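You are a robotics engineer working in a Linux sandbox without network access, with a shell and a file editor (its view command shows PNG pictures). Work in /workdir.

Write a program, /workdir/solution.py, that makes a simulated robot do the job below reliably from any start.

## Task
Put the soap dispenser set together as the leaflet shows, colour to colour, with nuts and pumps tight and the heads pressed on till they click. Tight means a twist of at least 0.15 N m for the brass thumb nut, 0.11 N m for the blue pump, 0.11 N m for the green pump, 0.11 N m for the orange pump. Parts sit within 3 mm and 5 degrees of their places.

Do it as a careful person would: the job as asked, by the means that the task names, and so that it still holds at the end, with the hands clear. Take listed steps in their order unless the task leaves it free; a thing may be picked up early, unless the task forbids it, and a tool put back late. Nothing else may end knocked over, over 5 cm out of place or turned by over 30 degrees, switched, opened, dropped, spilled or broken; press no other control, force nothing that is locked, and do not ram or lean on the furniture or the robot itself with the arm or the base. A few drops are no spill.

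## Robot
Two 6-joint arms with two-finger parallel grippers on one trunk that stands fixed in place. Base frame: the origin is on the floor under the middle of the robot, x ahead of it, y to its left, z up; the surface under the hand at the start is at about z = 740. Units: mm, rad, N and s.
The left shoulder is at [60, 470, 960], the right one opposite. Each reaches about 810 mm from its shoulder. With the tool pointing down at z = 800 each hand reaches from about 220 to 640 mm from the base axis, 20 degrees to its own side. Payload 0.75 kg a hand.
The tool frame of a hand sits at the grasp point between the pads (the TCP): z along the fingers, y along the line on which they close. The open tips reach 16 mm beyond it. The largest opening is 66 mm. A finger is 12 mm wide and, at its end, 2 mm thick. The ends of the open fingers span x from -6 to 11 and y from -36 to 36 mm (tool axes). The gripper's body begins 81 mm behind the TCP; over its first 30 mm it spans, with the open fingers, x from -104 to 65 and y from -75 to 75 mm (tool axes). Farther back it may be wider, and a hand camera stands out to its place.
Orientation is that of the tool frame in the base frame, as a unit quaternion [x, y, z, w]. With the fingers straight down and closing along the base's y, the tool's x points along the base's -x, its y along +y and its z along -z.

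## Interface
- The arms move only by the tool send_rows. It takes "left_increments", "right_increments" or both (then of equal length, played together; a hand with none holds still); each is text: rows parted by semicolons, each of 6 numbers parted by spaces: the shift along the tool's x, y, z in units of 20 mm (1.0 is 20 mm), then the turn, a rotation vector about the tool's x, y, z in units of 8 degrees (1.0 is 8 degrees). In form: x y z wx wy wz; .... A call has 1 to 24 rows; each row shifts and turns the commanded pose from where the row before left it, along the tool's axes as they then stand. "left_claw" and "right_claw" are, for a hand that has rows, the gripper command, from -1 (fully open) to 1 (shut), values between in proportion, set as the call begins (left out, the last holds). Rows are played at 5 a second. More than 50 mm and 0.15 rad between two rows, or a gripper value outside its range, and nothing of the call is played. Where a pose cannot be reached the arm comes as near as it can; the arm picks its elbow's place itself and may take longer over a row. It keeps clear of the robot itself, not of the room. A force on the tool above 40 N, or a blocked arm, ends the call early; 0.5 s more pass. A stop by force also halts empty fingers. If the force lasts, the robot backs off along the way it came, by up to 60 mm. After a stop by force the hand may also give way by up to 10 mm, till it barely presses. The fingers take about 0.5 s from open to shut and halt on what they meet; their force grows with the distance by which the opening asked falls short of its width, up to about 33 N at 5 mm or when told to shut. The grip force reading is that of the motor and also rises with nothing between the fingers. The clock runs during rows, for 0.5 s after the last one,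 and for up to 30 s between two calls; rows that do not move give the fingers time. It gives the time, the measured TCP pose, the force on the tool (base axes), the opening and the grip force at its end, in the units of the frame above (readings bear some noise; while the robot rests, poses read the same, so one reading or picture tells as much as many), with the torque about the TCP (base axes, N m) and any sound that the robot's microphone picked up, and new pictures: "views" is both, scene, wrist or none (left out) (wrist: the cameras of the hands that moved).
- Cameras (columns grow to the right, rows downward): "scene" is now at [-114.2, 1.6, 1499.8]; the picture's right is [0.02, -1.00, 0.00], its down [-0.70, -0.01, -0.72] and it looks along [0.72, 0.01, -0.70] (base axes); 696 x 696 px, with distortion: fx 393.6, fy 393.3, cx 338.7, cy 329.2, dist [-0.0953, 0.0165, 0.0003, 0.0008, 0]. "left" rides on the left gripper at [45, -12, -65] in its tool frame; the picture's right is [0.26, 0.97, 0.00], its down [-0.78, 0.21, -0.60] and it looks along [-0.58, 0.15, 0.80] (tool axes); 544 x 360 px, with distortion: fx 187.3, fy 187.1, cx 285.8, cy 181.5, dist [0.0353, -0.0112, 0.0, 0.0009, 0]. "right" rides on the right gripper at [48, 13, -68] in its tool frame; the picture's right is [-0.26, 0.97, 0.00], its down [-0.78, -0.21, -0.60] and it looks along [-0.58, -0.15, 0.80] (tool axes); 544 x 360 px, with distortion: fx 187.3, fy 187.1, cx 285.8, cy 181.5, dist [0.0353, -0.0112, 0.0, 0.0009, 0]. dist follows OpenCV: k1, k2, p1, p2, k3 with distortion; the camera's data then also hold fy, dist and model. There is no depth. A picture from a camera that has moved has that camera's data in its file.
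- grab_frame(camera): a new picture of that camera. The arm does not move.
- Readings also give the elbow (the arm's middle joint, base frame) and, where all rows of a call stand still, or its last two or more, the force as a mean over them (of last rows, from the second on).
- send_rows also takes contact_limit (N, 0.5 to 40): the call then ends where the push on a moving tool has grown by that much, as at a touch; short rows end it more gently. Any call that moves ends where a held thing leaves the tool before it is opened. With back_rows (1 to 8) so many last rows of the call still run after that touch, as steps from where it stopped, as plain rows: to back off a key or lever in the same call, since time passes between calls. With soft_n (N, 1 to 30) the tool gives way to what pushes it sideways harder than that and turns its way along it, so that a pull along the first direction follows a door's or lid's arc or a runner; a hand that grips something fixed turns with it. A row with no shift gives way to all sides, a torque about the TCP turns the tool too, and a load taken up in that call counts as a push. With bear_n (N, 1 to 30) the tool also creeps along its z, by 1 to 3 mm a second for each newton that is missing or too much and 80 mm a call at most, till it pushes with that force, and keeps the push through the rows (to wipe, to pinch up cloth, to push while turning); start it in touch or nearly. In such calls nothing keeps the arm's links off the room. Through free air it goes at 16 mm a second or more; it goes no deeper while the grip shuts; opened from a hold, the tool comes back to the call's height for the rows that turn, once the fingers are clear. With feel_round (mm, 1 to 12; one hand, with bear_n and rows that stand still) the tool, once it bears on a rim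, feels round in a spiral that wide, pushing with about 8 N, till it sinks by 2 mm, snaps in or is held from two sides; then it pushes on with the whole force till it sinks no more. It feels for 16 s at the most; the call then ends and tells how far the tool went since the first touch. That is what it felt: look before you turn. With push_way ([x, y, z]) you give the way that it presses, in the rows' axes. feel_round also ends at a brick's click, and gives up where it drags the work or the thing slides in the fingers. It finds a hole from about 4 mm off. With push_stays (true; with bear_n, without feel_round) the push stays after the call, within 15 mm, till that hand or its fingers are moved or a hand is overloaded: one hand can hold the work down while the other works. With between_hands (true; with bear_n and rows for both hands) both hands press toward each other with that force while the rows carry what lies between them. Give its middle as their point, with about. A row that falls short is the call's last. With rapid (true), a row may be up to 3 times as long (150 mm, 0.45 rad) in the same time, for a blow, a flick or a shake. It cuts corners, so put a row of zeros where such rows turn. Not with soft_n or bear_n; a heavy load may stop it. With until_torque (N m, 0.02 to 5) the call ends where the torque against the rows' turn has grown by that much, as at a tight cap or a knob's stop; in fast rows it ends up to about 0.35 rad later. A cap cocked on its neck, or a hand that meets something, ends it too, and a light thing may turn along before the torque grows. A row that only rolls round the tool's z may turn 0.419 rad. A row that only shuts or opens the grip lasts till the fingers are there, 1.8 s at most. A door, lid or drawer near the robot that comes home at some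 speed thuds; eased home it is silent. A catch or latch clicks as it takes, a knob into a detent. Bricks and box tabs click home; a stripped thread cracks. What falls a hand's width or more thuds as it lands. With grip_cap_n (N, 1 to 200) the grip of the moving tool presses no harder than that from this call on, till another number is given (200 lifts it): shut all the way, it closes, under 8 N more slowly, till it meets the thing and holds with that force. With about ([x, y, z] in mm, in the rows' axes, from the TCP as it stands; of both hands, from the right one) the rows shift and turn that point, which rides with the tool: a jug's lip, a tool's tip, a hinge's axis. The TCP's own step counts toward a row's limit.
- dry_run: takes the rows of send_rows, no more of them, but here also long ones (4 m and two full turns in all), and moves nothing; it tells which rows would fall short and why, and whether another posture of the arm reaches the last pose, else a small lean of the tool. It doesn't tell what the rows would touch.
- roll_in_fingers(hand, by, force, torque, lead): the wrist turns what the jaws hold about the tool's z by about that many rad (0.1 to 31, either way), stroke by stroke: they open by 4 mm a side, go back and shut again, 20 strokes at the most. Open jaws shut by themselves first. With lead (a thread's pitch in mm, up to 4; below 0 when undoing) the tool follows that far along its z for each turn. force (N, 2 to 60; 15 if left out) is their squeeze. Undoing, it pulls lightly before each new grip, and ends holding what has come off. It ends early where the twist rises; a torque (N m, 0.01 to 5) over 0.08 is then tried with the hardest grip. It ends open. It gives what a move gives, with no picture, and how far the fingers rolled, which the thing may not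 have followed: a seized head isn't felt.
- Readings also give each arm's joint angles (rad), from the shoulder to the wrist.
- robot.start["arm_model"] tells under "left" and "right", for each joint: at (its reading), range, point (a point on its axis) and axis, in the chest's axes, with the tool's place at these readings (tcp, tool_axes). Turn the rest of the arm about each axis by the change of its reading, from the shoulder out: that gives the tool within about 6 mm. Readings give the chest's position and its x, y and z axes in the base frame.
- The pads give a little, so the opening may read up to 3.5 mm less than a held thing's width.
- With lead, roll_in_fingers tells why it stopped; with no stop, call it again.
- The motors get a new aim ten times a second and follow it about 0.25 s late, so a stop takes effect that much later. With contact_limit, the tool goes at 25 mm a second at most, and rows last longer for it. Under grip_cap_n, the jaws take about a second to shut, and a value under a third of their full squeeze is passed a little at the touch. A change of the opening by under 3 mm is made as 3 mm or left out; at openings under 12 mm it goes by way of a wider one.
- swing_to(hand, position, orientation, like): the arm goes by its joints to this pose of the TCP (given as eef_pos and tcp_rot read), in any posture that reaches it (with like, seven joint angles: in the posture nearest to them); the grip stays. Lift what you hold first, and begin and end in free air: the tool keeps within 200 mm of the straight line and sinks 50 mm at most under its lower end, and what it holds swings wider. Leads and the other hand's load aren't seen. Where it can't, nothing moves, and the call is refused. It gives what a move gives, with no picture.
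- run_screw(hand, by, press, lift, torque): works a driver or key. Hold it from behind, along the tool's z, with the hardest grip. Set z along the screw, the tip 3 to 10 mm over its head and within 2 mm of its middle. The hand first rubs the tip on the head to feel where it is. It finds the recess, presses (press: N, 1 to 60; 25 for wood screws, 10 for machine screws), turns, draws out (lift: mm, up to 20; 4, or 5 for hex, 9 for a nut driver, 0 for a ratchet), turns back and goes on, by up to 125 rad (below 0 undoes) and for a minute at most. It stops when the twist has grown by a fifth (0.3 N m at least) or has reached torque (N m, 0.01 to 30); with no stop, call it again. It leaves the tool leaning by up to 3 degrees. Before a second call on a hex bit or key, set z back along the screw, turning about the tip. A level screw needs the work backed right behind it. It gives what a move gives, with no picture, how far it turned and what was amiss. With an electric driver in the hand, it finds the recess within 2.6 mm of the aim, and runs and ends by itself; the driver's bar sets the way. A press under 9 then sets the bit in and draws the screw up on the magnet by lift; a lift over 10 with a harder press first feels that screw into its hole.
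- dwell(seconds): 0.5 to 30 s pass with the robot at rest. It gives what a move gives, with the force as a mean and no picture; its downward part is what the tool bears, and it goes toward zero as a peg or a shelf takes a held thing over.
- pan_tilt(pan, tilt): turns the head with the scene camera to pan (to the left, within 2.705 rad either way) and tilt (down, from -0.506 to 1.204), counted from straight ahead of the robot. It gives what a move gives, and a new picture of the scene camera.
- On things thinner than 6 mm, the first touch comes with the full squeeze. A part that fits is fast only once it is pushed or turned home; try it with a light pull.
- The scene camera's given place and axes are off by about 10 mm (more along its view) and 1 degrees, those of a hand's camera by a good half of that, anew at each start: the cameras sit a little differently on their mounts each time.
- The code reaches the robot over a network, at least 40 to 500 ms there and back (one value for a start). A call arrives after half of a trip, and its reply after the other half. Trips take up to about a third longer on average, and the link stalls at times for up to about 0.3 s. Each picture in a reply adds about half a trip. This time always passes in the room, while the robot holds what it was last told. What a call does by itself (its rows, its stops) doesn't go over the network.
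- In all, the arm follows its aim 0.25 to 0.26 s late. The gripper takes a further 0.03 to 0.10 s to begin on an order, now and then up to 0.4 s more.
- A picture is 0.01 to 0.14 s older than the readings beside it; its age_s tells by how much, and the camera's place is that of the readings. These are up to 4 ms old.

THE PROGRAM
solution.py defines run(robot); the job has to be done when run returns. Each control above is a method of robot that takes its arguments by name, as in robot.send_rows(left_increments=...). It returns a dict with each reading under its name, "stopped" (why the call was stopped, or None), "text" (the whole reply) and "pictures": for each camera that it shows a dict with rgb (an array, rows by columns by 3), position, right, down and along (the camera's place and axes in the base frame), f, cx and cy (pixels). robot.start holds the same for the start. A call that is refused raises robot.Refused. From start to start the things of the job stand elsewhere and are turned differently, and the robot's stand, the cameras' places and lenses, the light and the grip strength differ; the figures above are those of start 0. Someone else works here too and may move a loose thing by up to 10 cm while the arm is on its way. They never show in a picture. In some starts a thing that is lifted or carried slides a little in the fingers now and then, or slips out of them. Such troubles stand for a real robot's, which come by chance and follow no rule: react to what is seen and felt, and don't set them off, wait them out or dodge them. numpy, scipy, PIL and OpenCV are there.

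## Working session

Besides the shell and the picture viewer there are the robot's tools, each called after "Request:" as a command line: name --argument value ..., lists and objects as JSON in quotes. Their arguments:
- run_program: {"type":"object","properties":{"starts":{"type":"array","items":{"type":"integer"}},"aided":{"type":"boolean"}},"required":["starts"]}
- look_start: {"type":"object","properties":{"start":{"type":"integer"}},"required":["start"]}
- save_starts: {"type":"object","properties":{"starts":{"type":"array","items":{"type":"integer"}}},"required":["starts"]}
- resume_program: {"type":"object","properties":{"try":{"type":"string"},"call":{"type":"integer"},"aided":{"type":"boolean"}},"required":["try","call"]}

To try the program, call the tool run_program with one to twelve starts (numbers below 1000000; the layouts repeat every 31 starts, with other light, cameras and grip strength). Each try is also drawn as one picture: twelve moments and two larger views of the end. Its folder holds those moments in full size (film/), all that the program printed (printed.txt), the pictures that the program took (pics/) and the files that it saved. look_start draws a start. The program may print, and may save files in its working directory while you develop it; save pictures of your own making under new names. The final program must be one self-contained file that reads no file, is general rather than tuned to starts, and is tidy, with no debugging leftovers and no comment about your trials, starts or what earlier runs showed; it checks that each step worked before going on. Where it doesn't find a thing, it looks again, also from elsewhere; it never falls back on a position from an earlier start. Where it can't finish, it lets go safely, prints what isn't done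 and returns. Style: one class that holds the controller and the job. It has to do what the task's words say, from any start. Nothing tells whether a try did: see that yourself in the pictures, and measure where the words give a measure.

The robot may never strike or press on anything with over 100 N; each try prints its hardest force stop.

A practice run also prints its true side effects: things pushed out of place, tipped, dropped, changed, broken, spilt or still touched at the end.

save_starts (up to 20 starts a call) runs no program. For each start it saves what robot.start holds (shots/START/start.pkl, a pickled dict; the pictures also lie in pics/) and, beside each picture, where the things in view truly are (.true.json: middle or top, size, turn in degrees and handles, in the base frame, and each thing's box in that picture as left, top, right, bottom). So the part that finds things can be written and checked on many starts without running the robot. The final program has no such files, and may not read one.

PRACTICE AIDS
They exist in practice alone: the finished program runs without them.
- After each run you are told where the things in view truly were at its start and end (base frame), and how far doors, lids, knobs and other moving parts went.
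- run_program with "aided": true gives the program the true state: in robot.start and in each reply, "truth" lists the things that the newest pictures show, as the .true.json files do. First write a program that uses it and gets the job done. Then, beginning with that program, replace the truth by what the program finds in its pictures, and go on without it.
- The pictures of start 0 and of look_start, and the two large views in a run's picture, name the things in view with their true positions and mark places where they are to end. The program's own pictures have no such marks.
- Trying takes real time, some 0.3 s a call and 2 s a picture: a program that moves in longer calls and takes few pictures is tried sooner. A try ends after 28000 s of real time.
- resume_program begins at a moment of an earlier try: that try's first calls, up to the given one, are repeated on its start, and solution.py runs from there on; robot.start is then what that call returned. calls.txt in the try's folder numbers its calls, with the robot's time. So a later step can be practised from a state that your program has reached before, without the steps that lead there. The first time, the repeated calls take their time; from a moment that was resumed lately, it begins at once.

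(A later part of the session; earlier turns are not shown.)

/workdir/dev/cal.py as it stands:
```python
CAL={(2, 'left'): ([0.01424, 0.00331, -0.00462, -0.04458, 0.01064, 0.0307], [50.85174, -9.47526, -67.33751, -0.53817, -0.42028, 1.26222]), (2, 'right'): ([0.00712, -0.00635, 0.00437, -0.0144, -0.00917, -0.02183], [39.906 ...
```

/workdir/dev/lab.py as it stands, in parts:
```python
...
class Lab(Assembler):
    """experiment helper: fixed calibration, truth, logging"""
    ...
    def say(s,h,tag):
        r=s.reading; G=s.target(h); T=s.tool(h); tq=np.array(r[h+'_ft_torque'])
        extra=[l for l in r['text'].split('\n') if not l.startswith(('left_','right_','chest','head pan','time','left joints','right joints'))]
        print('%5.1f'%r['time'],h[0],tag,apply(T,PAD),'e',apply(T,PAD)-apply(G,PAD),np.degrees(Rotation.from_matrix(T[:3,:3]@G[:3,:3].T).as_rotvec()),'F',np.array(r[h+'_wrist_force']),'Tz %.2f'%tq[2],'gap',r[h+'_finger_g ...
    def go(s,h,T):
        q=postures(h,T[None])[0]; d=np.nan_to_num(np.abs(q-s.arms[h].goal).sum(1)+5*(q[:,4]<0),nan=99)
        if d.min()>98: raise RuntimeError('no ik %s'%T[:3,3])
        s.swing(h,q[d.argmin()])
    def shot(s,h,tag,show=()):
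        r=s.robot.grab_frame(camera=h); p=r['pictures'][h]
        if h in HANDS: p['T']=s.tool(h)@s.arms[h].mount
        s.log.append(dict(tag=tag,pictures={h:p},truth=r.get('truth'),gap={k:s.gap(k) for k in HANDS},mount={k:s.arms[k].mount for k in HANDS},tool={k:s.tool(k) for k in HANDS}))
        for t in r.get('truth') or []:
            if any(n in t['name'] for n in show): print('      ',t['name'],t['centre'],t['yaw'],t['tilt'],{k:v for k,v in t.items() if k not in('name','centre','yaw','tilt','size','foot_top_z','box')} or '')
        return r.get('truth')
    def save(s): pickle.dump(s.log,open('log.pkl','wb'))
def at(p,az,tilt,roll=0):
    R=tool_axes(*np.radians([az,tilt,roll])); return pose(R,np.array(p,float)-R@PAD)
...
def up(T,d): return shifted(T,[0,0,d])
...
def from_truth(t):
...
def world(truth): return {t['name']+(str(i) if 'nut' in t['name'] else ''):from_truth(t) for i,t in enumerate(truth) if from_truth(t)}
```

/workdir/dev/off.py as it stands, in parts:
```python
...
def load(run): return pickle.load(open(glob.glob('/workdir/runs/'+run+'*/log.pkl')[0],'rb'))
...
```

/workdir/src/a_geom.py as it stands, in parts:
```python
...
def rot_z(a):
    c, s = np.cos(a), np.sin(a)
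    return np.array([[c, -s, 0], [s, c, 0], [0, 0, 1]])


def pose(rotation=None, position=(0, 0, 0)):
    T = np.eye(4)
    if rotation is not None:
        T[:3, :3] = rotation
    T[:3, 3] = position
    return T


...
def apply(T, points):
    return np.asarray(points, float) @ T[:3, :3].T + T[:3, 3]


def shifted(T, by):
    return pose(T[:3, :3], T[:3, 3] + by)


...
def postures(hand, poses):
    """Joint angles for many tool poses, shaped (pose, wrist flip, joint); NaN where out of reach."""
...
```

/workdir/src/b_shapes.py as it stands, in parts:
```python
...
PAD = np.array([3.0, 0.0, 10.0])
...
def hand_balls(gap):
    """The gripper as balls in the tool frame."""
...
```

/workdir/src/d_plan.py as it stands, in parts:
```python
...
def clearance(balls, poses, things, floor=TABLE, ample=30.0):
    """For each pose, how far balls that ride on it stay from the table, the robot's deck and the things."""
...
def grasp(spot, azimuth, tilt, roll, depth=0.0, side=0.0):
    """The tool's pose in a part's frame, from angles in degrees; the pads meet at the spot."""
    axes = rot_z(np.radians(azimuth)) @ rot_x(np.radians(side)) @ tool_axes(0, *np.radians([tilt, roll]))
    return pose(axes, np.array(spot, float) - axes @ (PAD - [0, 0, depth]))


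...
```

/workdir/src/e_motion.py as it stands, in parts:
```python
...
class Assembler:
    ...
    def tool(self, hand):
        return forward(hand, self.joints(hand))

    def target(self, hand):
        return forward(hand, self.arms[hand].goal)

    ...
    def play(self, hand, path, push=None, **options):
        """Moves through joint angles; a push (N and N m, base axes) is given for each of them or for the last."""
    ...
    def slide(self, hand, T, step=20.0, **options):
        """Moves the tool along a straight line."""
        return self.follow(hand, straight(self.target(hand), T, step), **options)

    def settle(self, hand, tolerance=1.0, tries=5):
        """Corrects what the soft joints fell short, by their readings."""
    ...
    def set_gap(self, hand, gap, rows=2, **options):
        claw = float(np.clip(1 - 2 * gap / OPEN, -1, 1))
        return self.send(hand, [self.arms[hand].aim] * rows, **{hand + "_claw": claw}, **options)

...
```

```bash
cd /workdir && cat src/f_survey.py; cat dev/t15.py dev/t12.py dev/off.py dev/e23.py dev/lab.py mk.sh
```

```text
    # ---- finding the stand, calibrating and surveying

    def find_stand(self):
        """Finds the stand roughly with the head's camera."""
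        for pan, tilt in ((0, 0.85), (0.3, 0.75), (-0.3, 0.75)):
            picture = self.note(self.robot.pan_tilt(pan=pan, tilt=tilt))["pictures"]["scene"]
            axes = np.array([picture[name] for name in ("right", "down", "along")]).T
            view = new_view(picture, pose(axes, picture["position"]), near=False)
            fit = find_plate([view], STAND, TABLE, *WORKSPACE)
            if fit.share > 0.4:
                self.things["stand"] = Record(shape=STAND, T=fit.T)
                self.things["leaflet"] = Record(shape=LEAFLET, T=find_leaflet(view, fit.T))
                return
        raise Setback("the stand is not to be seen")

    def view_stand(self, hand, count=10):
        """Views of the stand from postures that differ as much as they can, each with the stand's edges in it."""
        stand = self.things["stand"].T
        target = apply(stand, (0, -40 * MIRROR[hand], 30))
        poses = aimed_at(target, 215, range(-180, 180, 20), (5, 20, 35, 50), range(-180, 180, 45))
        q, cost = rate(hand, poses, hand_balls(OPEN), self.obstacles(), self.floor, least=25)
        q, poses = q[cost < 3], poses[cost < 3]
        marks = np.c_[q * [5, 3, 3, 0.8, 1.5, 0.7], 3 * poses[:, :2, 2]]
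        chosen = [np.argmax(np.linalg.norm(marks - marks.mean(0), axis=1))]
        while len(chosen) < count:
            chosen.append(np.argmax(np.linalg.norm(marks[:, None] - marks[chosen], axis=2).min(1)))
        views = []
        for view in self.tour(hand, q[chosen]):
            rough = max((fit_shape([view], STAND, lambda x: nudged(T, x), (12, 12, 12, 0.05, 0.05, 0.05), (9, 6, 4, 3, 2))
                         for T in plate_guesses([view], STAND, TABLE, stand[:2, 3], (70, 70))), key=lambda fit: fit.share)
            view.match = match_edges(view, STAND, rough.T, 2) if rough.share > 0.35 else None
            views.append(view)
        return views

    def tour(self, hand, stops):
        """Views from postures, the nearest one next; those that can't be got at are left out."""
        stops = list(stops)
        while stops:
            q = stops.pop(np.argmin([np.abs((q - self.arms[hand].goal) * SWEEP).sum() for q in stops]))
            try:
                self.travel(hand, q)
            except Setback:
                continue
            yield self.look(hand)

    def calibrate(self, views):
        """Fits both arms' joint offsets and camera mounts, and the stand's pose, to views of the stand."""
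        first = self.things["stand"].T
        fingers = {hand: match_fingers([view for view in views if view.hand == hand], MOUNTS[hand]) for hand in HANDS}

        def unpack(x):
            return ({hand: (x[at:at + 6], nudged(MOUNTS[hand], x[at + 6:at + 12])) for hand, at in zip(HANDS, (3, 15))},
                    nudged(first, np.r_[x[:2], 0, 0, 0, x[2]]))

        def gaps(x):
            arms, stand = unpack(x)
            return np.concatenate([edge_gaps(view.match, inverse(camera_pose(view, *arms[view.hand])) @ stand)
                                   for view in views if view.match]
                                  + [edge_gaps(fingers[hand], inverse(arms[hand][1])) for hand in HANDS])

        spread = np.r_[25, 25, 0.03, np.tile([0.015, 0.01, 0.01, 0.025, 0.025, 0.025, 5, 5, 5, 0.008, 0.008, 0.008], 2)]
        x = zero = np.zeros(len(spread))
        for tolerance, reach in ((30, 0), (8, 0), (3, 4), (1.5, 2), (1.0, 2), (0.8, 0)):
            x, _ = robust_fit(gaps, x, zero, spread, tolerance)
            arms, stand = unpack(x)
            for view in views if reach else ():
                view.T = camera_pose(view, *arms[view.hand])
                view.match = match_edges(view, STAND, stand, reach)
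        for hand, arm in self.arms.items():
            arm.goal = arm.goal - arm.offset + arms[hand][0]
            arm.offset, arm.mount = arms[hand]
        leaflet = self.things["leaflet"]
        self.things["stand"].T, leaflet.T = stand, stand @ inverse(first) @ leaflet.T
        return min(fit_level([view for view in views if view.hand == hand], STAND, stand, reaches=(2,)).share
                   for hand in HANDS)

    def view_table(self, hand, cells, count, distances=(190, 230)):
        """Views that between them show points on the table from near by, from above and more than once."""
        sight = self.arms[hand].sight
        poses = []
        for spot in cells[np.linspace(0, len(cells) - 1, min(len(cells), 14)).astype(int)]:
            toward = np.degrees(np.arctan2(*(spot - SHOULDER[hand])[1::-1]))
            poses += [aimed_at(spot, distance, toward + np.array([0, 30, -30]), range(0, 61, 15),
                               (0, 60, -60, 120, -120, 160, -160)) for distance in distances]
        poses = np.vstack(poses)
        q, cost = rate(hand, poses, hand_balls(OPEN), self.obstacles(), self.floor, least=25)
        able = np.argsort(cost)[:min(np.isfinite(cost).sum(), 700)]
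        quality = np.zeros((len(able), len(cells)))
        tall = [thing for thing in self.obstacles() if thing.shape.high[2] > 100]
        for row, T in zip(quality, poses[able]):
            sight.T = T @ self.arms[hand].mount
            rays = sight.T[:3, 3] - cells
            distance = np.linalg.norm(rays, axis=1)
            shown = in_sight(sight, project(sight, cells), 20) & (rays @ sight.T[:3, 2] < 0)
            shown[shown] = unobstructed(sight, cells[shown], tall, 8)
            row[:] = shown * np.clip(2 - distance / 280, 0, 1) * np.minimum(1.2 * rays[:, 2] / distance, 1)
        need, stops = np.ones(len(cells)), []
        for _ in range(min(count, len(able))):
            best = np.argmax(quality @ need / (1 + 0.04 * cost[able]))
            stops.append(q[able[best]])
            need *= 1 - 0.65 * quality[best]
            quality[np.linalg.norm(poses[able, :3, 3] - poses[able[best], :3, 3], axis=1) < 30] *= 0.5
        return list(self.tour(hand, stops))

    def survey(self):
        """Calibrates the arms and finds all things on the table."""
        for hand in HANDS:
            self.set_gap(hand, OPEN)
            self.park(hand)
        self.find_stand()
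        views = []
        for hand in HANDS:
            views += self.view_stand(hand)
            self.park(hand)
        print("share", self.calibrate(views))
        cells = level_grid(*WORKSPACE, TABLE + 12, 40).reshape(-1, 3)
        for hand in HANDS:
            views += self.view_table(hand, cells[MIRROR[hand] * cells[:, 1] < 30], 11)
            self.park(hand)
        return views
exec(open('/workdir/dev/off.py').read())
def getworld(st):
    Wd=pickle.load(open('/workdir/worlds/%d.pkl'%st,'rb')); th={}
    sh={'stand':STAND,'leaflet':LEAFLET,'neck bar':BAR,'peg board':PEG_BOARD,'pump holder':HOLDER}
    for n,T in Wd.items():
        c=n.split()[0]
        if n in sh: th[n]=Record(shape=sh[n],T=T)
        elif 'nut' in n: th[n]=Record(shape=NUT,T=T)
        elif 'bottle' in n: th[c+' bottle']=Record(shape=BOTTLES[c],T=T)
        elif 'head' in n: th[c+' head']=Record(shape=HEADS[c],T=T)
        else: th[n]=Record(shape=PUMPS[c],T=T)
    a,b=sorted([th.pop('nut1'),th.pop('nut2')],key=lambda t:-t.T[1,3]); th['left nut'],th['right nut']=a,b
    th['rest']=Record(shape=REST,T=up(th['neck bar'].T,-16)); return th
def goals(th,n):
    T=th['stand'].T@pose(None,(0,*SEATS[n]))
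    return [(abs(wrap(a,360))/120,T@pose(rot_z(np.radians(180+a)))) for a in range(0,360,30)] if 'head' in n else [(0,T)]
def desc(m,T):
    if m is None: return 'NONE'
    tool=forward(m.hand,m.q); return '%s%s %.0f w%d t%d'%(m.hand[0],'+' if m.stops else '',m.cost,m.width,180-lean(tool))
def one(st):
    th=getworld(st); out=[]; t0=time.time()
    for n in [c+' bottle' for c in COLOURS[::-1]]+['neck bar','left nut','right nut']+[c+' '+k for k in('pump','head') for c in COLOURS]:
        t=th[n]; others=[o for k,o in th.items() if k!=n]; G=goals(th,n)
        m=first_free(plan_moves(t.shape,t.T,G,others),t.shape,t.T,others)
        s='%s%s:%s'%(n[0],n.split()[1][:2],desc(m,t.T))
        if m and m.stops: s+='>%.0f'%min(c for c,_ in m.stops)
        out.append(s); t.T=G[0][1]
    print(st,' | '.join(out),'t%d'%(time.time()-t0),flush=True)
if __name__=='__main__':
    for k in ('bottle','bar','nut','pump','head'): t=grasp_table(k); print(k,t.poses.shape,len(grasp_rows(k)),{w:int((t.widths==w).sum()) for w in set(t.widths)})
    from multiprocessing import Pool
    with Pool(2) as p: p.map(one,[int(a) for a in sys.argv[1:]],1)
exec(open('/workdir/dev/off.py').read())
import os
def one(run):
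    ims=[]; out=[]
    st=int(run.split('start')[1])%31
    V,Th,arms=pickle.load(open('/workdir/runs/'+run+'/log.pkl','rb')); thaw(V); W=world(truth(st)); t0=time.time()
    things={'stand':Record(shape=STAND,T=Th['stand']),'leaflet':Record(shape=LEAFLET,T=Th['leaflet'])}; G=Th['stand']@inverse(W['dispenser stand'].T@pose(rot_z(round((heading(Th['stand'])-heading(W['dispenser stand'].T))/np.pi)*np.pi)))
    for n,s,z in (('neck bar',BAR,756),('peg board',PEG_BOARD,740),('pump holder',HOLDER,740)):
        f=find_plate(V,s,z,*WORKSPACE,blockers=list(things.values())); things[n]=Record(shape=s,T=f.T)
        e=np.linalg.norm(f.T[:3,3]-(G@W[n].T)[:3,3]) if n in W else -1
        out.append('%s %.1f/%.2f'%(n[:3],e,f.share))
    for n,s in [(c+' dispenser bottle',BOTTLES[c]) for c in COLOURS]+[('nut1',NUT),('nut2',NUT)]+[(c+' pump',PUMPS[c]) for c in COLOURS]+[(c+' pump head',HEADS[c]) for c in COLOURS]:
        f=find_part(V,s,list(things.values()),*WORKSPACE)
        if f is None: out.append(n+' NONE'); continue
        things[n]=Record(shape=s,T=f.T); c=(s.low+s.high)/2
        w=min((w for w in W.values() if w.shape is s),key=lambda w:np.linalg.norm(w.T[:3,3]-f.T[:3,3]),default=Record(T=inverse(G)@f.T))
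        e=np.linalg.norm(apply(f.T,c)-apply(G@w.T,c)); dl=lean(f.T)-lean(w.T); dy=np.degrees(wrap(heading(f.T)-heading(G@w.T),np.pi if s.kind=='bottle' else 2*np.pi)) if s.kind in('bottle','head') and lean(w.T)<5 else 0
        riv=[g for g in find_part.fits if np.linalg.norm(g.T[:3,3]-f.T[:3,3])>12 or np.arccos(min(1,g.T[:3,2]@f.T[:3,2]))>.4]
        bad=e>5 or abs(dl)>4 or abs(dy)>6
        out.append('%s%s%s %.1f/%.2f(%.2f)%s'%('*' if bad else '',s.colour[0],s.kind[0],e,f.score,riv[0].score if riv else 0,' l%d y%d'%(dl,dy) if bad else ''))
        if bad or f.score<.35: ims+=[draw(v,s,f.T,size=190,tag='%d %s'%(st,n)) for v in views_of_spot(V,[(1-v.hidden,0) for v in V],apply(f.T,s.middle),list(things.values())[:-1])[0][:2]]
    os.makedirs('/workdir/worlds',exist_ok=True); pickle.dump({k:t.T for k,t in things.items()},open('/workdir/worlds/%d.pkl'%st,'wb'))
    print(st,' '.join(out),'t%d'%(time.time()-t0),flush=True); return ims
from multiprocessing import Pool
runs=[r for a in sys.argv[1:] for r in sorted(os.path.basename(p) for p in glob.glob('/workdir/runs/'+a))]
with Pool(2) as p: ims=sum(p.map(one,runs,1),[])
if ims: grid(ims[:48],8)
import pickle,sys,glob,time,json
for f in sorted(glob.glob('/workdir/src/[a-y]_*.py')): pass
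exec(''.join(open(f).read() for f in sorted(glob.glob('/workdir/src/[a-y]_*.py')))+open('/workdir/dev/cal.py').read()+open('/workdir/dev/lab.py').read())
np.set_printoptions(suppress=True,linewidth=190,precision=2)
def load(run): return pickle.load(open(glob.glob('/workdir/runs/'+run+'*/log.pkl')[0],'rb'))
def thaw(V):
    for v in V: v.rgb=v.rgb.astype('float32'); v.layers={}
    return V
def truth(start): return json.load(open(glob.glob('/workdir/shots/%d/pics/*scene.true.json'%start)[0]))['things']
def image(v): return (255*(v.rgb[...,::-1].clip(0,255)/255)**.8).astype('uint8')
def overlay(v,items,scale=1.25,tag=''):
    im=cv2.resize(image(v),None,fx=scale,fy=scale,interpolation=cv2.INTER_CUBIC)
    for s,T in items:
        try: P,px,n,c=outline(v,s,T,spacing=3)
        except ValueError: continue
        for p in ((px+.5)*scale-.5).round().astype(int): cv2.circle(im,tuple(map(int,p)),0,(255,0,255),-1)
    cv2.putText(im,tag,(5,14),0,.5,(0,0,255)); return im
def draw(v,s,T,scale=3,pad=15,size=None,tag=''):
    P,px,n,c=outline(v,s,T,spacing=2); im=image(v)
    if not len(px): return np.zeros((10,10,3),'uint8')
    a=np.maximum(px.min(0)-pad,0).astype(int); b=(px.max(0)+pad).astype(int); im=im[a[1]:b[1],a[0]:b[0]]
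    if size: scale=size/max(im.shape[:2])
    im=cv2.resize(im,None,fx=scale,fy=scale,interpolation=cv2.INTER_CUBIC)
    for p in ((px-a+.5)*scale-.5).round().astype(int): cv2.circle(im,tuple(map(int,p)),0,(255,0,255),-1)
    cv2.putText(im,tag,(3,12),0,.4,(0,0,255)); return im
def grid(ims,n,out='/workdir/v/m.png'):
    ims=list(ims); h=max(i.shape[0] for i in ims); w=max(i.shape[1] for i in ims)
    ims=[np.pad(i,((0,h-i.shape[0]),(0,w-i.shape[1]),(0,0))) for i in ims]; ims+=[ims[0]*0]*(-len(ims)%n)
    cv2.imwrite(out,np.vstack([np.hstack(ims[i:i+n]) for i in range(0,len(ims),n)]))
def run(robot):
    x=Assembler(robot); V=[]; t0=time.time()
    try:
        V=x.survey(); print(x.things['stand'].T[:3,3],np.degrees(heading(x.things['stand'].T)),x.things['leaflet'].T[:3,3],time.time()-t0)
    finally:
        for v in V: v.layers={}; v.rgb=v.rgb.clip(0,255).round().astype('uint8'); v.match=None
        pickle.dump((V,{k:t.T for k,t in x.things.items()},x.arms),open('log.pkl','wb'))

import pickle, time
np.set_printoptions(suppress=True,linewidth=200,precision=1)
class Lab(Assembler):
    """experiment helper: fixed calibration, truth, logging"""
    def __init__(s,robot,start):
        super().__init__(robot); s.log=[]
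        for h in HANDS:
            a=s.arms[h]; a.offset=np.array(CAL[start,h][0]); a.mount=to_pose(CAL[start,h][1]); a.goal=s.joints(h)
    def say(s,h,tag):
        r=s.reading; G=s.target(h); T=s.tool(h); tq=np.array(r[h+'_ft_torque'])
        extra=[l for l in r['text'].split('\n') if not l.startswith(('left_','right_','chest','head pan','time','left joints','right joints'))]
        print('%5.1f'%r['time'],h[0],tag,apply(T,PAD),'e',apply(T,PAD)-apply(G,PAD),np.degrees(Rotation.from_matrix(T[:3,:3]@G[:3,:3].T).as_rotvec()),'F',np.array(r[h+'_wrist_force']),'Tz %.2f'%tq[2],'gap',r[h+'_finger_gap'],r[h+'_finger_force'],r['stopped'] or '',*extra)
    def go(s,h,T):
        q=postures(h,T[None])[0]; d=np.nan_to_num(np.abs(q-s.arms[h].goal).sum(1)+5*(q[:,4]<0),nan=99)
        if d.min()>98: raise RuntimeError('no ik %s'%T[:3,3])
        s.swing(h,q[d.argmin()])
    def shot(s,h,tag,show=()):
        r=s.robot.grab_frame(camera=h); p=r['pictures'][h]
        if h in HANDS: p['T']=s.tool(h)@s.arms[h].mount
        s.log.append(dict(tag=tag,pictures={h:p},truth=r.get('truth'),gap={k:s.gap(k) for k in HANDS},mount={k:s.arms[k].mount for k in HANDS},tool={k:s.tool(k) for k in HANDS}))
        for t in r.get('truth') or []:
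            if any(n in t['name'] for n in show): print('      ',t['name'],t['centre'],t['yaw'],t['tilt'],{k:v for k,v in t.items() if k not in('name','centre','yaw','tilt','size','foot_top_z','box')} or '')
        return r.get('truth')
    def save(s): pickle.dump(s.log,open('log.pkl','wb'))
def at(p,az,tilt,roll=0):
    R=tool_axes(*np.radians([az,tilt,roll])); return pose(R,np.array(p,float)-R@PAD)
def azof(h,p): return np.degrees(np.arctan2(p[1]-SHOULDER[h][1],p[0]-60))
def up(T,d): return shifted(T,[0,0,d])
L,R='left','right'
def from_truth(t):
    n=t['name']; c=np.array(t['centre'],float); yaw=np.radians(t['yaw']); tilt=np.radians(t['tilt']); col=n.split()[0]
    flat=lambda sh,z:Record(shape=sh,T=pose(rot_z(yaw+np.pi/2),[c[0],c[1],c[2]-z]))
    if n=='dispenser stand': return flat(STAND,63)
    if n=='neck bar': return flat(BAR,3)
    if n=='bar rest': return flat(REST,8)
    if n=='peg board': return flat(PEG_BOARD,12)
    if n=='pump holder': return flat(HOLDER,54)
    if 'bottle' in n: return flat(BOTTLES[col],60)
    if 'nut' in n: return flat(NUT,8.5)
    if 'head' in n:
        Rm=rot_z(yaw-np.pi/2)@rot_x(tilt); return Record(shape=HEADS[col],T=pose(Rm,c-Rm@[11.5,0,11.5]))
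    if 'pump' in n:
        Rm=rot_z(yaw)@rot_y(-tilt); return Record(shape=PUMPS[col],T=pose(Rm,c+30*Rm[:,2]))
def world(truth): return {t['name']+(str(i) if 'nut' in t['name'] else ''):from_truth(t) for i,t in enumerate(truth) if from_truth(t)}
#!/bin/bash
cat src/[a-y]_*.py dev/cal.py dev/lab.py "$@" > solution.py
```

View /workdir/start0/pics/000_scene.png

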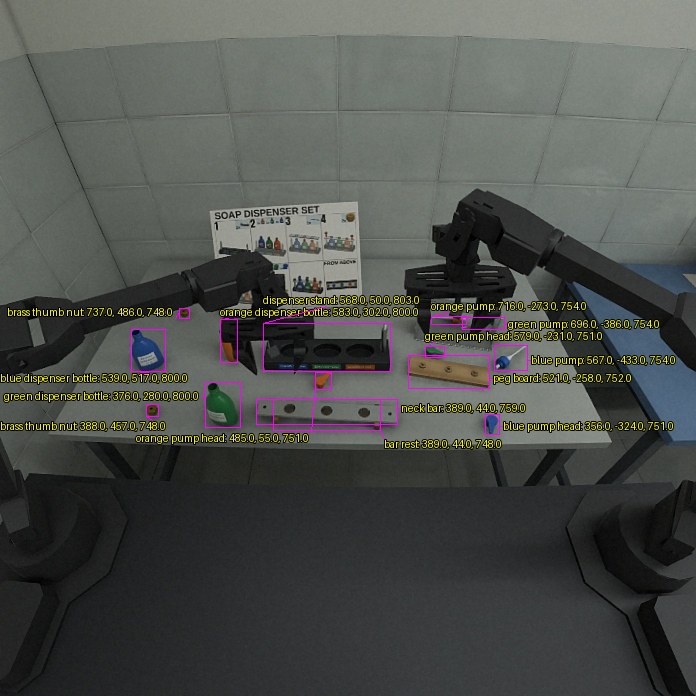

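```bash
cd /workdir && ls runs worlds && cat dev/e19.py dev/e20.py dev/e21.py dev/e22.py dev/e17.py dev/e18.py
```

```text
runs:
003_start2
004_start2
005_start2
005_start3
006_start3
007_start2
007_start3
008_start3
009_start3
010_start3
011_start2
012_start2
013_start2
014_start2
015_start2
016_start2
017_start2
018_start2
019_start2
020_start2
021_start2
022_start2
023_start2
024_start2
025_start2
026_start2
027_start2
027_start3
027_start5
028_start2
029_start2
030_start2
031_start2
032_start2
032_start3
033_start0
033_start2
034_start1
034_start11
034_start12
034_start14
034_start16
034_start21
034_start23
034_start26
034_start3
034_start4
034_start7
034_start8

worlds:
0.pkl
1.pkl
11.pkl
12.pkl
14.pkl
16.pkl
2.pkl
21.pkl
23.pkl
26.pkl
3.pkl
4.pkl
7.pkl
8.pkl
def where(x,h,name,zmin=700,tag='s'):
    t=x.shot(h,tag); n=[q for q in t if name==q['name'] and q['centre'][2]>zmin]; st=[(q['centre'],q['yaw'],q['tilt']) for q in t if 'stand' in q['name'] or q['name']=='green pump']
    if not n: return None
    n=n[0]; return from_truth(n).T[:3,3],n['yaw'],n['tilt'],st
def run(robot):
    x=Lab(robot,2); N='blue pump head'; h=R
    try:
        W=x.tool(h); x.go(h,up(W,20)); W=shifted(W,np.array([469.3,49.3,915])-apply(W,PAD))
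        for dy in (-4,-3,-2.3,-1.6,-1,0,1,1.6,2.3,3,4):
            A=shifted(W,[0,dy,0]); x.slide(h,A,4,push=np.zeros(6)); x.settle(h,.6); p=apply(x.tool(h),PAD)
            x.slide(h,up(A,-11),1.5,push=[0,0,-1,0,0,0]); print(p,end=' '); x.say(h,'down'); print('        ',where(x,h,N,tag='h3'))
            x.slide(h,A,4,push=np.zeros(6))
    finally: x.save()
def where(x,h,name,zmin=700,tag='s'):
    t=x.shot(h,tag); n=[q for q in t if name==q['name'] and q['centre'][2]>zmin]; st=[(q['centre'],q['yaw'],q['tilt']) for q in t if 'stand' in q['name'] or q['name']=='green pump']
    if not n: return None
    n=n[0]; return from_truth(n).T[:3,3],n['yaw'],n['tilt'],st
def run(robot):
    x=Lab(robot,2); N='blue pump head'; h=R
    try:
        W=x.tool(h); x.go(h,up(W,20)); W=shifted(W,np.array([469.2,49.3,917])-apply(W,PAD))
        x.slide(h,W,4); x.settle(h,1); W=up(W,-16); x.slide(h,W,1.5,push=[0,0,-1,0,0,0]); x.say(h,'down'); print('        ',where(x,h,N,tag='h3'))
        for F in (4,8,12,16,20,25,30):
            x.play(h,[x.arms[h].goal]*4,push=[0,0,-F,0,0,0]); x.say(h,'F%d'%F); print([k for k in x.reading if not k.startswith(('left','right'))]) if F==4 else 0; print('        ',where(x,h,N,tag='h3'))
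        x.play(h,[x.arms[h].goal]*8,push=np.zeros(6)); x.say(h,'rel'); print('        ',where(x,h,N,tag='h3'))
        x.play(h,[x.arms[h].goal]*4,push=[0,0,3,0,0,0]); x.say(h,'pull'); print('        ',where(x,h,N,tag='h3'))
        x.play(h,[x.arms[h].goal]*4,push=np.zeros(6)); c=apply(x.tool(h),PAD); T=x.tool(h)
        for a in (-5,-13,-25,-13):
            x.slide(h,turned_about(T,c,np.radians(a)),3); x.say(h,'turn%d'%a); print('        ',where(x,h,N,tag='h3'))
        x.set_gap(h,40); print('        ',where(x,h,N,tag='h4')); x.slide(h,up(x.target(h),40)); print('        ',where(x,h,N,tag='h4'))
    finally: x.save()
def run(robot):
    x=Lab(robot,2); h=L; rec=[]
    try:
        x.set_gap(h,0); print(robot.start.keys())
        for az,t,roll in ((-20,0,0),(-20,30,0),(30,30,0),(-70,30,0),(-20,45,0)):
            A=at([545,280,760],az,t,roll); x.go(h,up(A,190)); x.slide(h,A); x.settle(h,1.5); x.slide(h,up(A,-18),2,push=[0,0,-2,0,0,0])
            x.arms[h].goal=x.joints(h); x.arms[h].drag*=0
            for F in ((0,0,-4),(0,0,-10),(0,0,-16),(0,0,-22),(3,0,-16),(-3,0,-16),(0,3,-16),(0,-3,-16),(0,0,-8)):
                x.play(h,[x.arms[h].goal]*4,push=[*F,0,0,0]); x.say(h,str(F)); rec.append((x.arms[h].aim.copy(),x.read_joints(h),x.joints(h),np.array(x.reading[h+'_wrist_force'])))
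            x.play(h,[x.arms[h].goal]*4,push=np.zeros(6)); x.slide(h,up(A,190))
    finally: pickle.dump(rec,open('log.pkl','wb'))
def run(robot):
    x=Assembler(robot); V=[]; t0=time.time()
    try:
        for h in HANDS: x.park(h)
        x.find_stand(); first=x.things['stand'].T; print(first[:3,3],x.things['leaflet'].T[:3,3])
        for h in HANDS: V+=x.view_stand(h); x.park(h)
        print([v.match is not None for v in V]); print('share',x.calibrate(V)); print(x.things['stand'].T[:3,3],np.degrees(heading(x.things['stand'].T)),x.things['leaflet'].T[:3,3])
        for h in HANDS:
            print(h,x.arms[h].offset*1000,to_vector(x.arms[h].mount)*[1,1,1,1000,1000,1000])
            V+=x.view_table(h,[np.array([a,-MIRROR[h]*b]) for a in (290,460,630) for b in (110,300,490)]); x.park(h)
        print(len(V),time.time()-t0)
    finally:
        for v in V: v.layers={}; v.rgb=v.rgb.astype('float16'); v.match=None
        pickle.dump((V,{k:t.T for k,t in x.things.items()},x.arms),open('log.pkl','wb'))
def where(x,h,name,zmin=700,tag='s'):
    t=x.shot(h,tag); n=[q for q in t if name==q['name'] and q['centre'][2]>zmin]; st=[(q['centre'],q['yaw'],q['tilt']) for q in t if 'stand' in q['name'] or q['name']=='green pump']
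    if not n: return None
    n=n[0]; return from_truth(n).T[:3,3],n['yaw'],n['tilt'],st
def run(robot):
    x=Lab(robot,2); N='blue pump head'; h=R
    try:
        x.slide(L,up(x.target(L),80)); x.go(L,at([330,400,1050],-10,0))
        Wd=world(x.shot('scene','w')); Wd.pop(N,None); Hd=from_truth(dict(name=N,centre=[264,-304,751.5],yaw=-155,tilt=0)).T
        par=[(a,t,r) for a in (140,160,180,200,220,-40,-20,0,20,40) for t in range(0,55,5) for r in (0,180)]; gs=np.array([grasp((0,0,17),*p) for p in par]); Gl=pose(rot_z(np.pi),[469,49,894.])
        ok=np.isfinite(postures(h,Hd@gs)).all(2).any(1)&np.isfinite(postures(h,up(Gl,30)@gs)).all(2).any(1); cl=clearance(hand_balls(40),Hd@gs,Wd.values(),floor=730); i=np.argmax(cl-99*~ok); print(par[i],cl[i]); g=gs[i]; G=Hd@g; assert cl[i]>4
        x.go(h,up(G,170)); x.set_gap(h,40); x.slide(h,up(G,35)); x.shot(h,'h0'); x.slide(h,G,8); x.settle(h); x.say(h,'at'); x.set_gap(h,0,3,grip_cap_n=200); x.say(h,'shut'); print(where(x,h,N,tag='h1'))
        x.slide(h,up(G,200)); print(where(x,h,N,tag='h1'))
        B=np.array([469,49,894.]); W=pose(rot_z(np.pi),B+[0,0,5])@g
        x.go(h,up(W,30)); x.slide(h,W,8); x.settle(h,1); x.say(h,'over'); c=where(x,h,N,tag='h2'); print(c)
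        W=shifted(W,np.r_[(B-c[0]+apply(x.tool(h),PAD)-apply(W,PAD))[:2],0])
        x.slide(h,W,4); x.settle(h,.7); print(where(x,h,N,tag='h2'))
        for k in range(1,7):
            x.slide(h,up(W,-3*k),1.5); x.say(h,'down'); print(where(x,h,N,tag='h3'))
            if apply(x.tool(h),PAD)[2]>apply(x.target(h),PAD)[2]+4: break
    finally: x.save()
class Rec(Assembler):
    def send(s,hand,aims,**o):
        a=s.arms[hand]; r=super().send(hand,aims,**o); s.log.append((hand,'send',np.array(aims),a.goal.copy(),s.read_joints(hand),np.array(r[hand+'_wrist_force']),np.array(r[hand+'_ft_torque']))); return r
    def swing(s,hand,q):
        super().swing(hand,q); a=s.arms[hand]; s.log.append((hand,'swing',a.aim[None],a.goal.copy(),s.read_joints(hand),None,None))
def run(robot):
    x=Rec(robot); x.log=[]; rng=np.random.default_rng(1)
    try:
        for h in HANDS:
            sg=1 if h=='left' else -1
            for p,az,t,roll in (((470,90*sg,1000),-40*sg,25,0),((470,60*sg,990),-20*sg,70,180),((330,400*sg,950),-10*sg,0,0),((250,520*sg,930),0,20,180)):
                T=at(p,az,t,roll); q=postures(h,T[None])[0]; d=np.nan_to_num(np.abs(q-x.arms[h].goal).sum(1)+5*(q[:,4]<0),nan=99)
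                if d.min()>98: print('skip',h,p); continue
                x.swing(h,q[d.argmin()])
                for k in range(22):
                    sc=rng.choice([2,5,12])
                    x.slide(h,nudged(T,np.r_[rng.normal(0,sc,3),rng.normal(0,sc/400,3)]),rng.choice([3,8,20]))
                    if k%7==3: x.send(h,[x.arms[h].aim]*10)
    finally: pickle.dump(x.log,open('log.pkl','wb'))
```

```bash
cd /workdir && python3 - <<'E'
import json,glob
for t in json.load(open(glob.glob('shots/2/pics/*scene.true.json')[0]))['things']: print(t['name'],t['centre'],t['yaw'],t['tilt'])
E
tail -5 runs/023_start2/calls.txt | cut -c1-200; tail -12 runs/023_start2/printed.txt | cut -c1-260; cat dev/e16.py
```

```text
neck bar [313.0, 50.0, 759.0] -90.0 0
blue dispenser bottle [396.0, 351.0, 800.0] 3.0 0
green dispenser bottle [271.0, 261.0, 800.0] -144.0 0
orange dispenser bottle [270.0, 388.0, 800.0] 152.0 0
brass thumb nut [453.0, 451.0, 748.0] -121.0 0
brass thumb nut [612.0, 96.0, 748.0] 17.0 0
blue pump [545.0, -73.0, 754.0] -104.0 88
blue pump head [264.0, -304.0, 751.0] -155.0 0
green pump [229.0, -151.0, 746.0] 72.0 74
green pump head [408.0, -236.0, 751.0] 3.0 0
orange pump [378.0, -113.0, 755.0] -130.0 89
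orange pump head [386.0, 111.0, 751.0] -102.0 0
pump holder [488.0, -270.0, 794.0] -90.0 0
peg board [348.0, -260.0, 752.0] -90.0 0
dispenser stand [468.0, 50.0, 803.0] -90.0 0
bar rest [313.0, 50.0, 748.0] -90.0 0
340 608.9 s send_rows
341 612.1 s send_rows
342 613.6 s send_rows
343 614.0 s grab_frame
344 618.0 s send_rows
579.1 l shut [468.5  50.9 864.9] e [ 1.  -0.6 -0.1] [ 0.2 -0.  -0.1] F [-5.3  6.5  0.3] Tz -0.04 gap 29.8 9.9 
581.7 l   turn tool-z -0.19 [467.2  51.9 862.3] e [-0.3  0.4 -2.7] [0.  0.4 1.2] F [  9.  -10.1   0.2] Tz 0.22 gap 29.9 10.3 
584.4 l   turn tool-z -0.16 [468.2  52.4 861. ] e [ 0.7  0.9 -4. ] [0.5 0.7 1.1] F [-11.4   8.9   0.2] Tz 0.24 gap 29.9 9.9 
6 (array([469.,  50., 826.]), -32.0, 0, [([469.0, 50.0], -90.0)]) [([469.0, 50.0, 810.0], -96.0)]
592.7 l shut [467.9  51.4 865.2] e [ 0.4 -0.1  0.2] [ 0.1 -0.1  0.1] F [-4.   4.7  1.7] Tz 0.06 gap 29.4 9.2 
595.4 l   turn tool-z -0.11 [467.5  51.5 862.8] e [ 0.   0.  -2.2] [-0.   0.5  1.2] F [ 11.4 -11.7   1.1] Tz 0.15 gap 29.8 10.1 
598.1 l   turn tool-z -0.17 [468.4  53.1 861.2] e [ 0.9  1.6 -3.8] [0.5 0.6 1.4] F [-12.1  10.2   0.1] Tz 0.25 gap 29.8 10.5 
7 (array([469.,  49., 826.]), -32.0, 0, [([469.0, 50.0], -90.0)]) [([469.0, 49.0, 810.0], -96.0)]
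606.2 l shut [468.5  50.4 865.5] e [ 1.  -0.1  0.5] [ 0.1 -0.2 -0.2] F [ 2.9 -2.1  3.3] Tz 0.06 gap 29.5 8.5 
608.9 l   turn tool-z -0.11 [467.4  51.5 862.2] e [-0.1  1.  -2.8] [0.3 0.5 1.2] F [ 11.  -12.4   1.2] Tz 0.15 gap 30.0 8.5 
612.1 l   turn tool-z -0.15 [468.9  51.9 861. ] e [ 1.4  1.4 -4. ] [0.6 0.9 1. ] F [-13.2  10.7  -0.1] Tz 0.23 gap 29.8 11.4 
8 (array([470.,  49., 826.]), -32.0, 1, [([469.0, 50.0], -90.0)]) [([469.0, 49.0, 810.0], -96.0)]
def where(x,h,name,zmin=700,tag='s'):
    t=x.shot(h,tag); n=[q for q in t if name==q['name'] and q['centre'][2]>zmin]; st=[(q['centre'][:2],q['yaw']) for q in t if 'stand' in q['name']]
    if not n: return None
    n=n[0]; return np.array(n['centre']),n['yaw'],n['tilt'],st
def run(robot):
    x=Lab(robot,2); N='green pump'
    try:
        x.go(R,at([330,-300,1050],10,0)); h=L; d=np.array([-1.5,1.5,0])
        c=np.array([469,49,870.])+d; tilt=15; m=azof(h,c); hi,lo=m+60,m-60; print(m)
        x.go(h,up(at(c,hi,tilt),90)); x.set_gap(h,44); x.slide(h,up(at(c,hi,tilt),35)); x.shot(h,'p5'); x.slide(h,at(c,hi,tilt),8)
        for k in range(9):
            x.settle(h,1.2,2); x.set_gap(h,0,3,grip_cap_n=10); x.say(h,'shut')
            for a,b in ((hi,m),(m,lo)):
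                x.follow(h,[at(c,az,tilt) for az in np.linspace(a,b,10)[1:]],push=[0,0,-2,0,0,0]); tz=x.reading[h+'_ft_torque']@x.tool(h)[:3,2]; x.say(h,'  turn tool-z %.2f'%tz)
            x.set_gap(h,42); n=where(x,h,N,tag='p6'); print(k,n,[(q['centre'],q['yaw']) for q in x.log[-1]['truth'] if 'green disp' in q['name']])
            c=n[0]+d+[0,0,39]
            x.follow(h,[at(c,az,tilt) for az in np.linspace(lo,hi,16)[1:]],push=np.zeros(6))
    finally: x.save()
```

```bash
cd /workdir && cat > dev/e24.py <<'E'
def where(x,h,name,zmin=700,tag='s'):
    t=x.shot(h,tag); n=[q for q in t if name==q['name'] and q['centre'][2]>zmin]; st=[(q['centre'],q['yaw'],q['tilt']) for q in t if 'stand' in q['name'] or q['name']=='green pump']
    if not n: return None
    n=n[0]; return from_truth(n).T[:3,3],n['yaw'],n['tilt'],st
def run(robot):
    x=Lab(robot,2); N='green pump head'; h=R
    try:
        x.slide(L,up(x.target(L),80)); x.go(L,at([330,400,1050],-10,0))
        Wd=world(x.shot('scene','w')); Wd.pop(N,None); Hd=from_truth(dict(name=N,centre=[408,-236,751.5],yaw=3,tilt=0)).T
        par=[(a,t,r) for a in (160,180,200,-20,0,20) for t in range(0,55,5) for r in (0,180)]; gs=np.array([grasp((0,0,17),*p) for p in par]); Gl=pose(rot_z(np.pi),[469,49,894.])
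        ok=np.isfinite(postures(h,Hd@gs)).all(2).any(1)&np.isfinite(postures(h,up(Gl,30)@gs)).all(2).any(1); cl=clearance(hand_balls(40),Hd@gs,list(Wd.values()),floor=730); i=np.argmax(np.minimum(cl,10)-99*~ok+np.array([p[1] for p in par])*.02); print(par[i],cl[i]); g=gs[i]; G=Hd@g; assert cl[i]>2
        x.go(h,up(G,170)); x.set_gap(h,40); x.slide(h,up(G,35)); x.shot(h,'h0'); x.slide(h,G,8); x.settle(h); x.say(h,'at'); x.set_gap(h,0,3,grip_cap_n=200); x.say(h,'shut'); print(where(x,h,N,tag='h1'))
        x.slide(h,up(G,200)); print(where(x,h,N,tag='h1'))
        B=np.array([469.5,49,894.]); W=pose(rot_z(np.pi),B+[0,0,5])@g
        x.go(h,up(W,30)); x.slide(h,W,8); x.settle(h,1); x.say(h,'over'); c=where(x,h,N,tag='h2'); print(c)
        W=shifted(W,np.r_[(B-c[0]+apply(x.tool(h),PAD)-apply(W,PAD))[:2],0])
        x.slide(h,W,4); x.settle(h,.7); print(where(x,h,N,tag='h2'))
        W=up(W,-14); x.slide(h,W,1.5,push=[0,0,-1,0,0,0]); x.say(h,'down'); print('        ',where(x,h,N,tag='h3'))
        for F in (4,8,12,16,20,25,30):
            x.play(h,[x.arms[h].goal]*4,push=[0,0,-F,0,0,0]); x.say(h,'F%d'%F); print([k for k in x.reading if not k.startswith(('left','right'))]) if F==4 else 0; print('        ',where(x,h,N,tag='h3'))
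        x.play(h,[x.arms[h].goal]*8,push=np.zeros(6)); x.say(h,'rel'); print('        ',where(x,h,N,tag='h3'))
        x.play(h,[x.arms[h].goal]*4,push=[0,0,3,0,0,0]); x.say(h,'pull'); print('        ',where(x,h,N,tag='h3'))
    finally: x.save()
E
./mk.sh dev/e24.py
```

```text
(no output)
```

Request:
resume_program --try "023_start2" --call 344 --aided true

```text
start 2: the program crashed; ended at 623 s after 3 calls; force stops 0; side effects: none; picture: runs/035_start2/film.png
truly, at the start (base frame, mm): neck bar middle [313.0, 50.0, 759.0], turned -90.0 degrees; blue dispenser bottle middle [396.0, 351.0, 800.0], turned 3.0 degrees; green dispenser bottle middle [271.0, 261.0, 800.0], turned -144.0 degrees; orange dispenser bottle middle [270.0, 388.0, 800.0], turned 152.0 degrees; brass thumb nut middle [453.0, 451.0, 748.0], turned -121.0 degrees; brass thumb nut middle [612.0, 96.0, 748.0], turned 17.0 degrees; blue pump middle [545.0, -73.0, 754.0], turned -104.0 degrees; blue pump head middle [264.0, -304.0, 751.0], turned -155.0 degrees; green pump middle [229.0, -151.0, 746.0], turned 72.0 degrees; green pump head middle [408.0, -236.0, 751.0], turned 3.0 degrees; orange pump middle [378.0, -113.0, 755.0], turned -130.0 degrees; orange pump head middle [386.0, 111.0, 751.0], turned -102.0 degrees; pump holder middle [488.0, -270.0, 794.0], turned -90.0 degrees; peg board middle [348.0, -260.0, 752.0], turned -90.0 degrees; dispenser stand middle [468.0, 50.0, 803.0], turned -90.0 degrees; bar rest middle [313.0, 50.0, 748.0], turned -90.0 degrees
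truly, at the end (base frame, mm): neck bar middle [468.0, 49.0, 850.0], turned -90.0 degrees; blue dispenser bottle middle [469.0, 134.0, 810.0], turned -90.0 degrees; green dispenser bottle middle [469.0, 49.0, 810.0], turned -89.0 degrees; orange dispenser bottle middle [469.0, -35.0, 810.0], turned 90.0 degrees; brass thumb nut middle [469.0, 193.0, 862.0], turned 169.0 degrees; brass thumb nut middle [612.0, 96.0, 748.0], turned 17.0 degrees; blue pump middle [545.0, -73.0, 754.0], turned -104.0 degrees; blue pump head middle [264.0, -304.0, 751.0], turned -155.0 degrees; green pump middle [469.0, 49.0, 826.0], turned -25.0 degrees; green pump head middle [408.0, -236.0, 751.0], turned 3.0 degrees; orange pump middle [378.0, -113.0, 755.0], turned -130.0 degrees; orange pump head middle [386.0, 111.0, 751.0], turned -102.0 degrees; peg board middle [348.0, -260.0, 752.0], turned -90.0 degrees; pump holder middle [488.0, -270.0, 794.0], turned -90.0 degrees
(180, 50, 180) -1.811648759976194
Traceback (most recent call last):
  File "solution.py", line 1429, in run
    ok=np.isfinite(postures(h,Hd@gs)).all(2).any(1)&np.isfinite(postures(h,up(Gl,30)@gs)).all(2).any(1); cl=clearance(hand_balls(40),Hd@gs,list(Wd.values()),floor=730); i=np.argmax(np.minimum(cl,10)-99*~ok+np.array([p[1] for p in par])*.02); print(par[i],cl[i]); g=gs[i]; G=Hd@g; assert cl[i]>2
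                                                                                                                                                                                                                                                                                               ^^^^^^^
AssertionError
```

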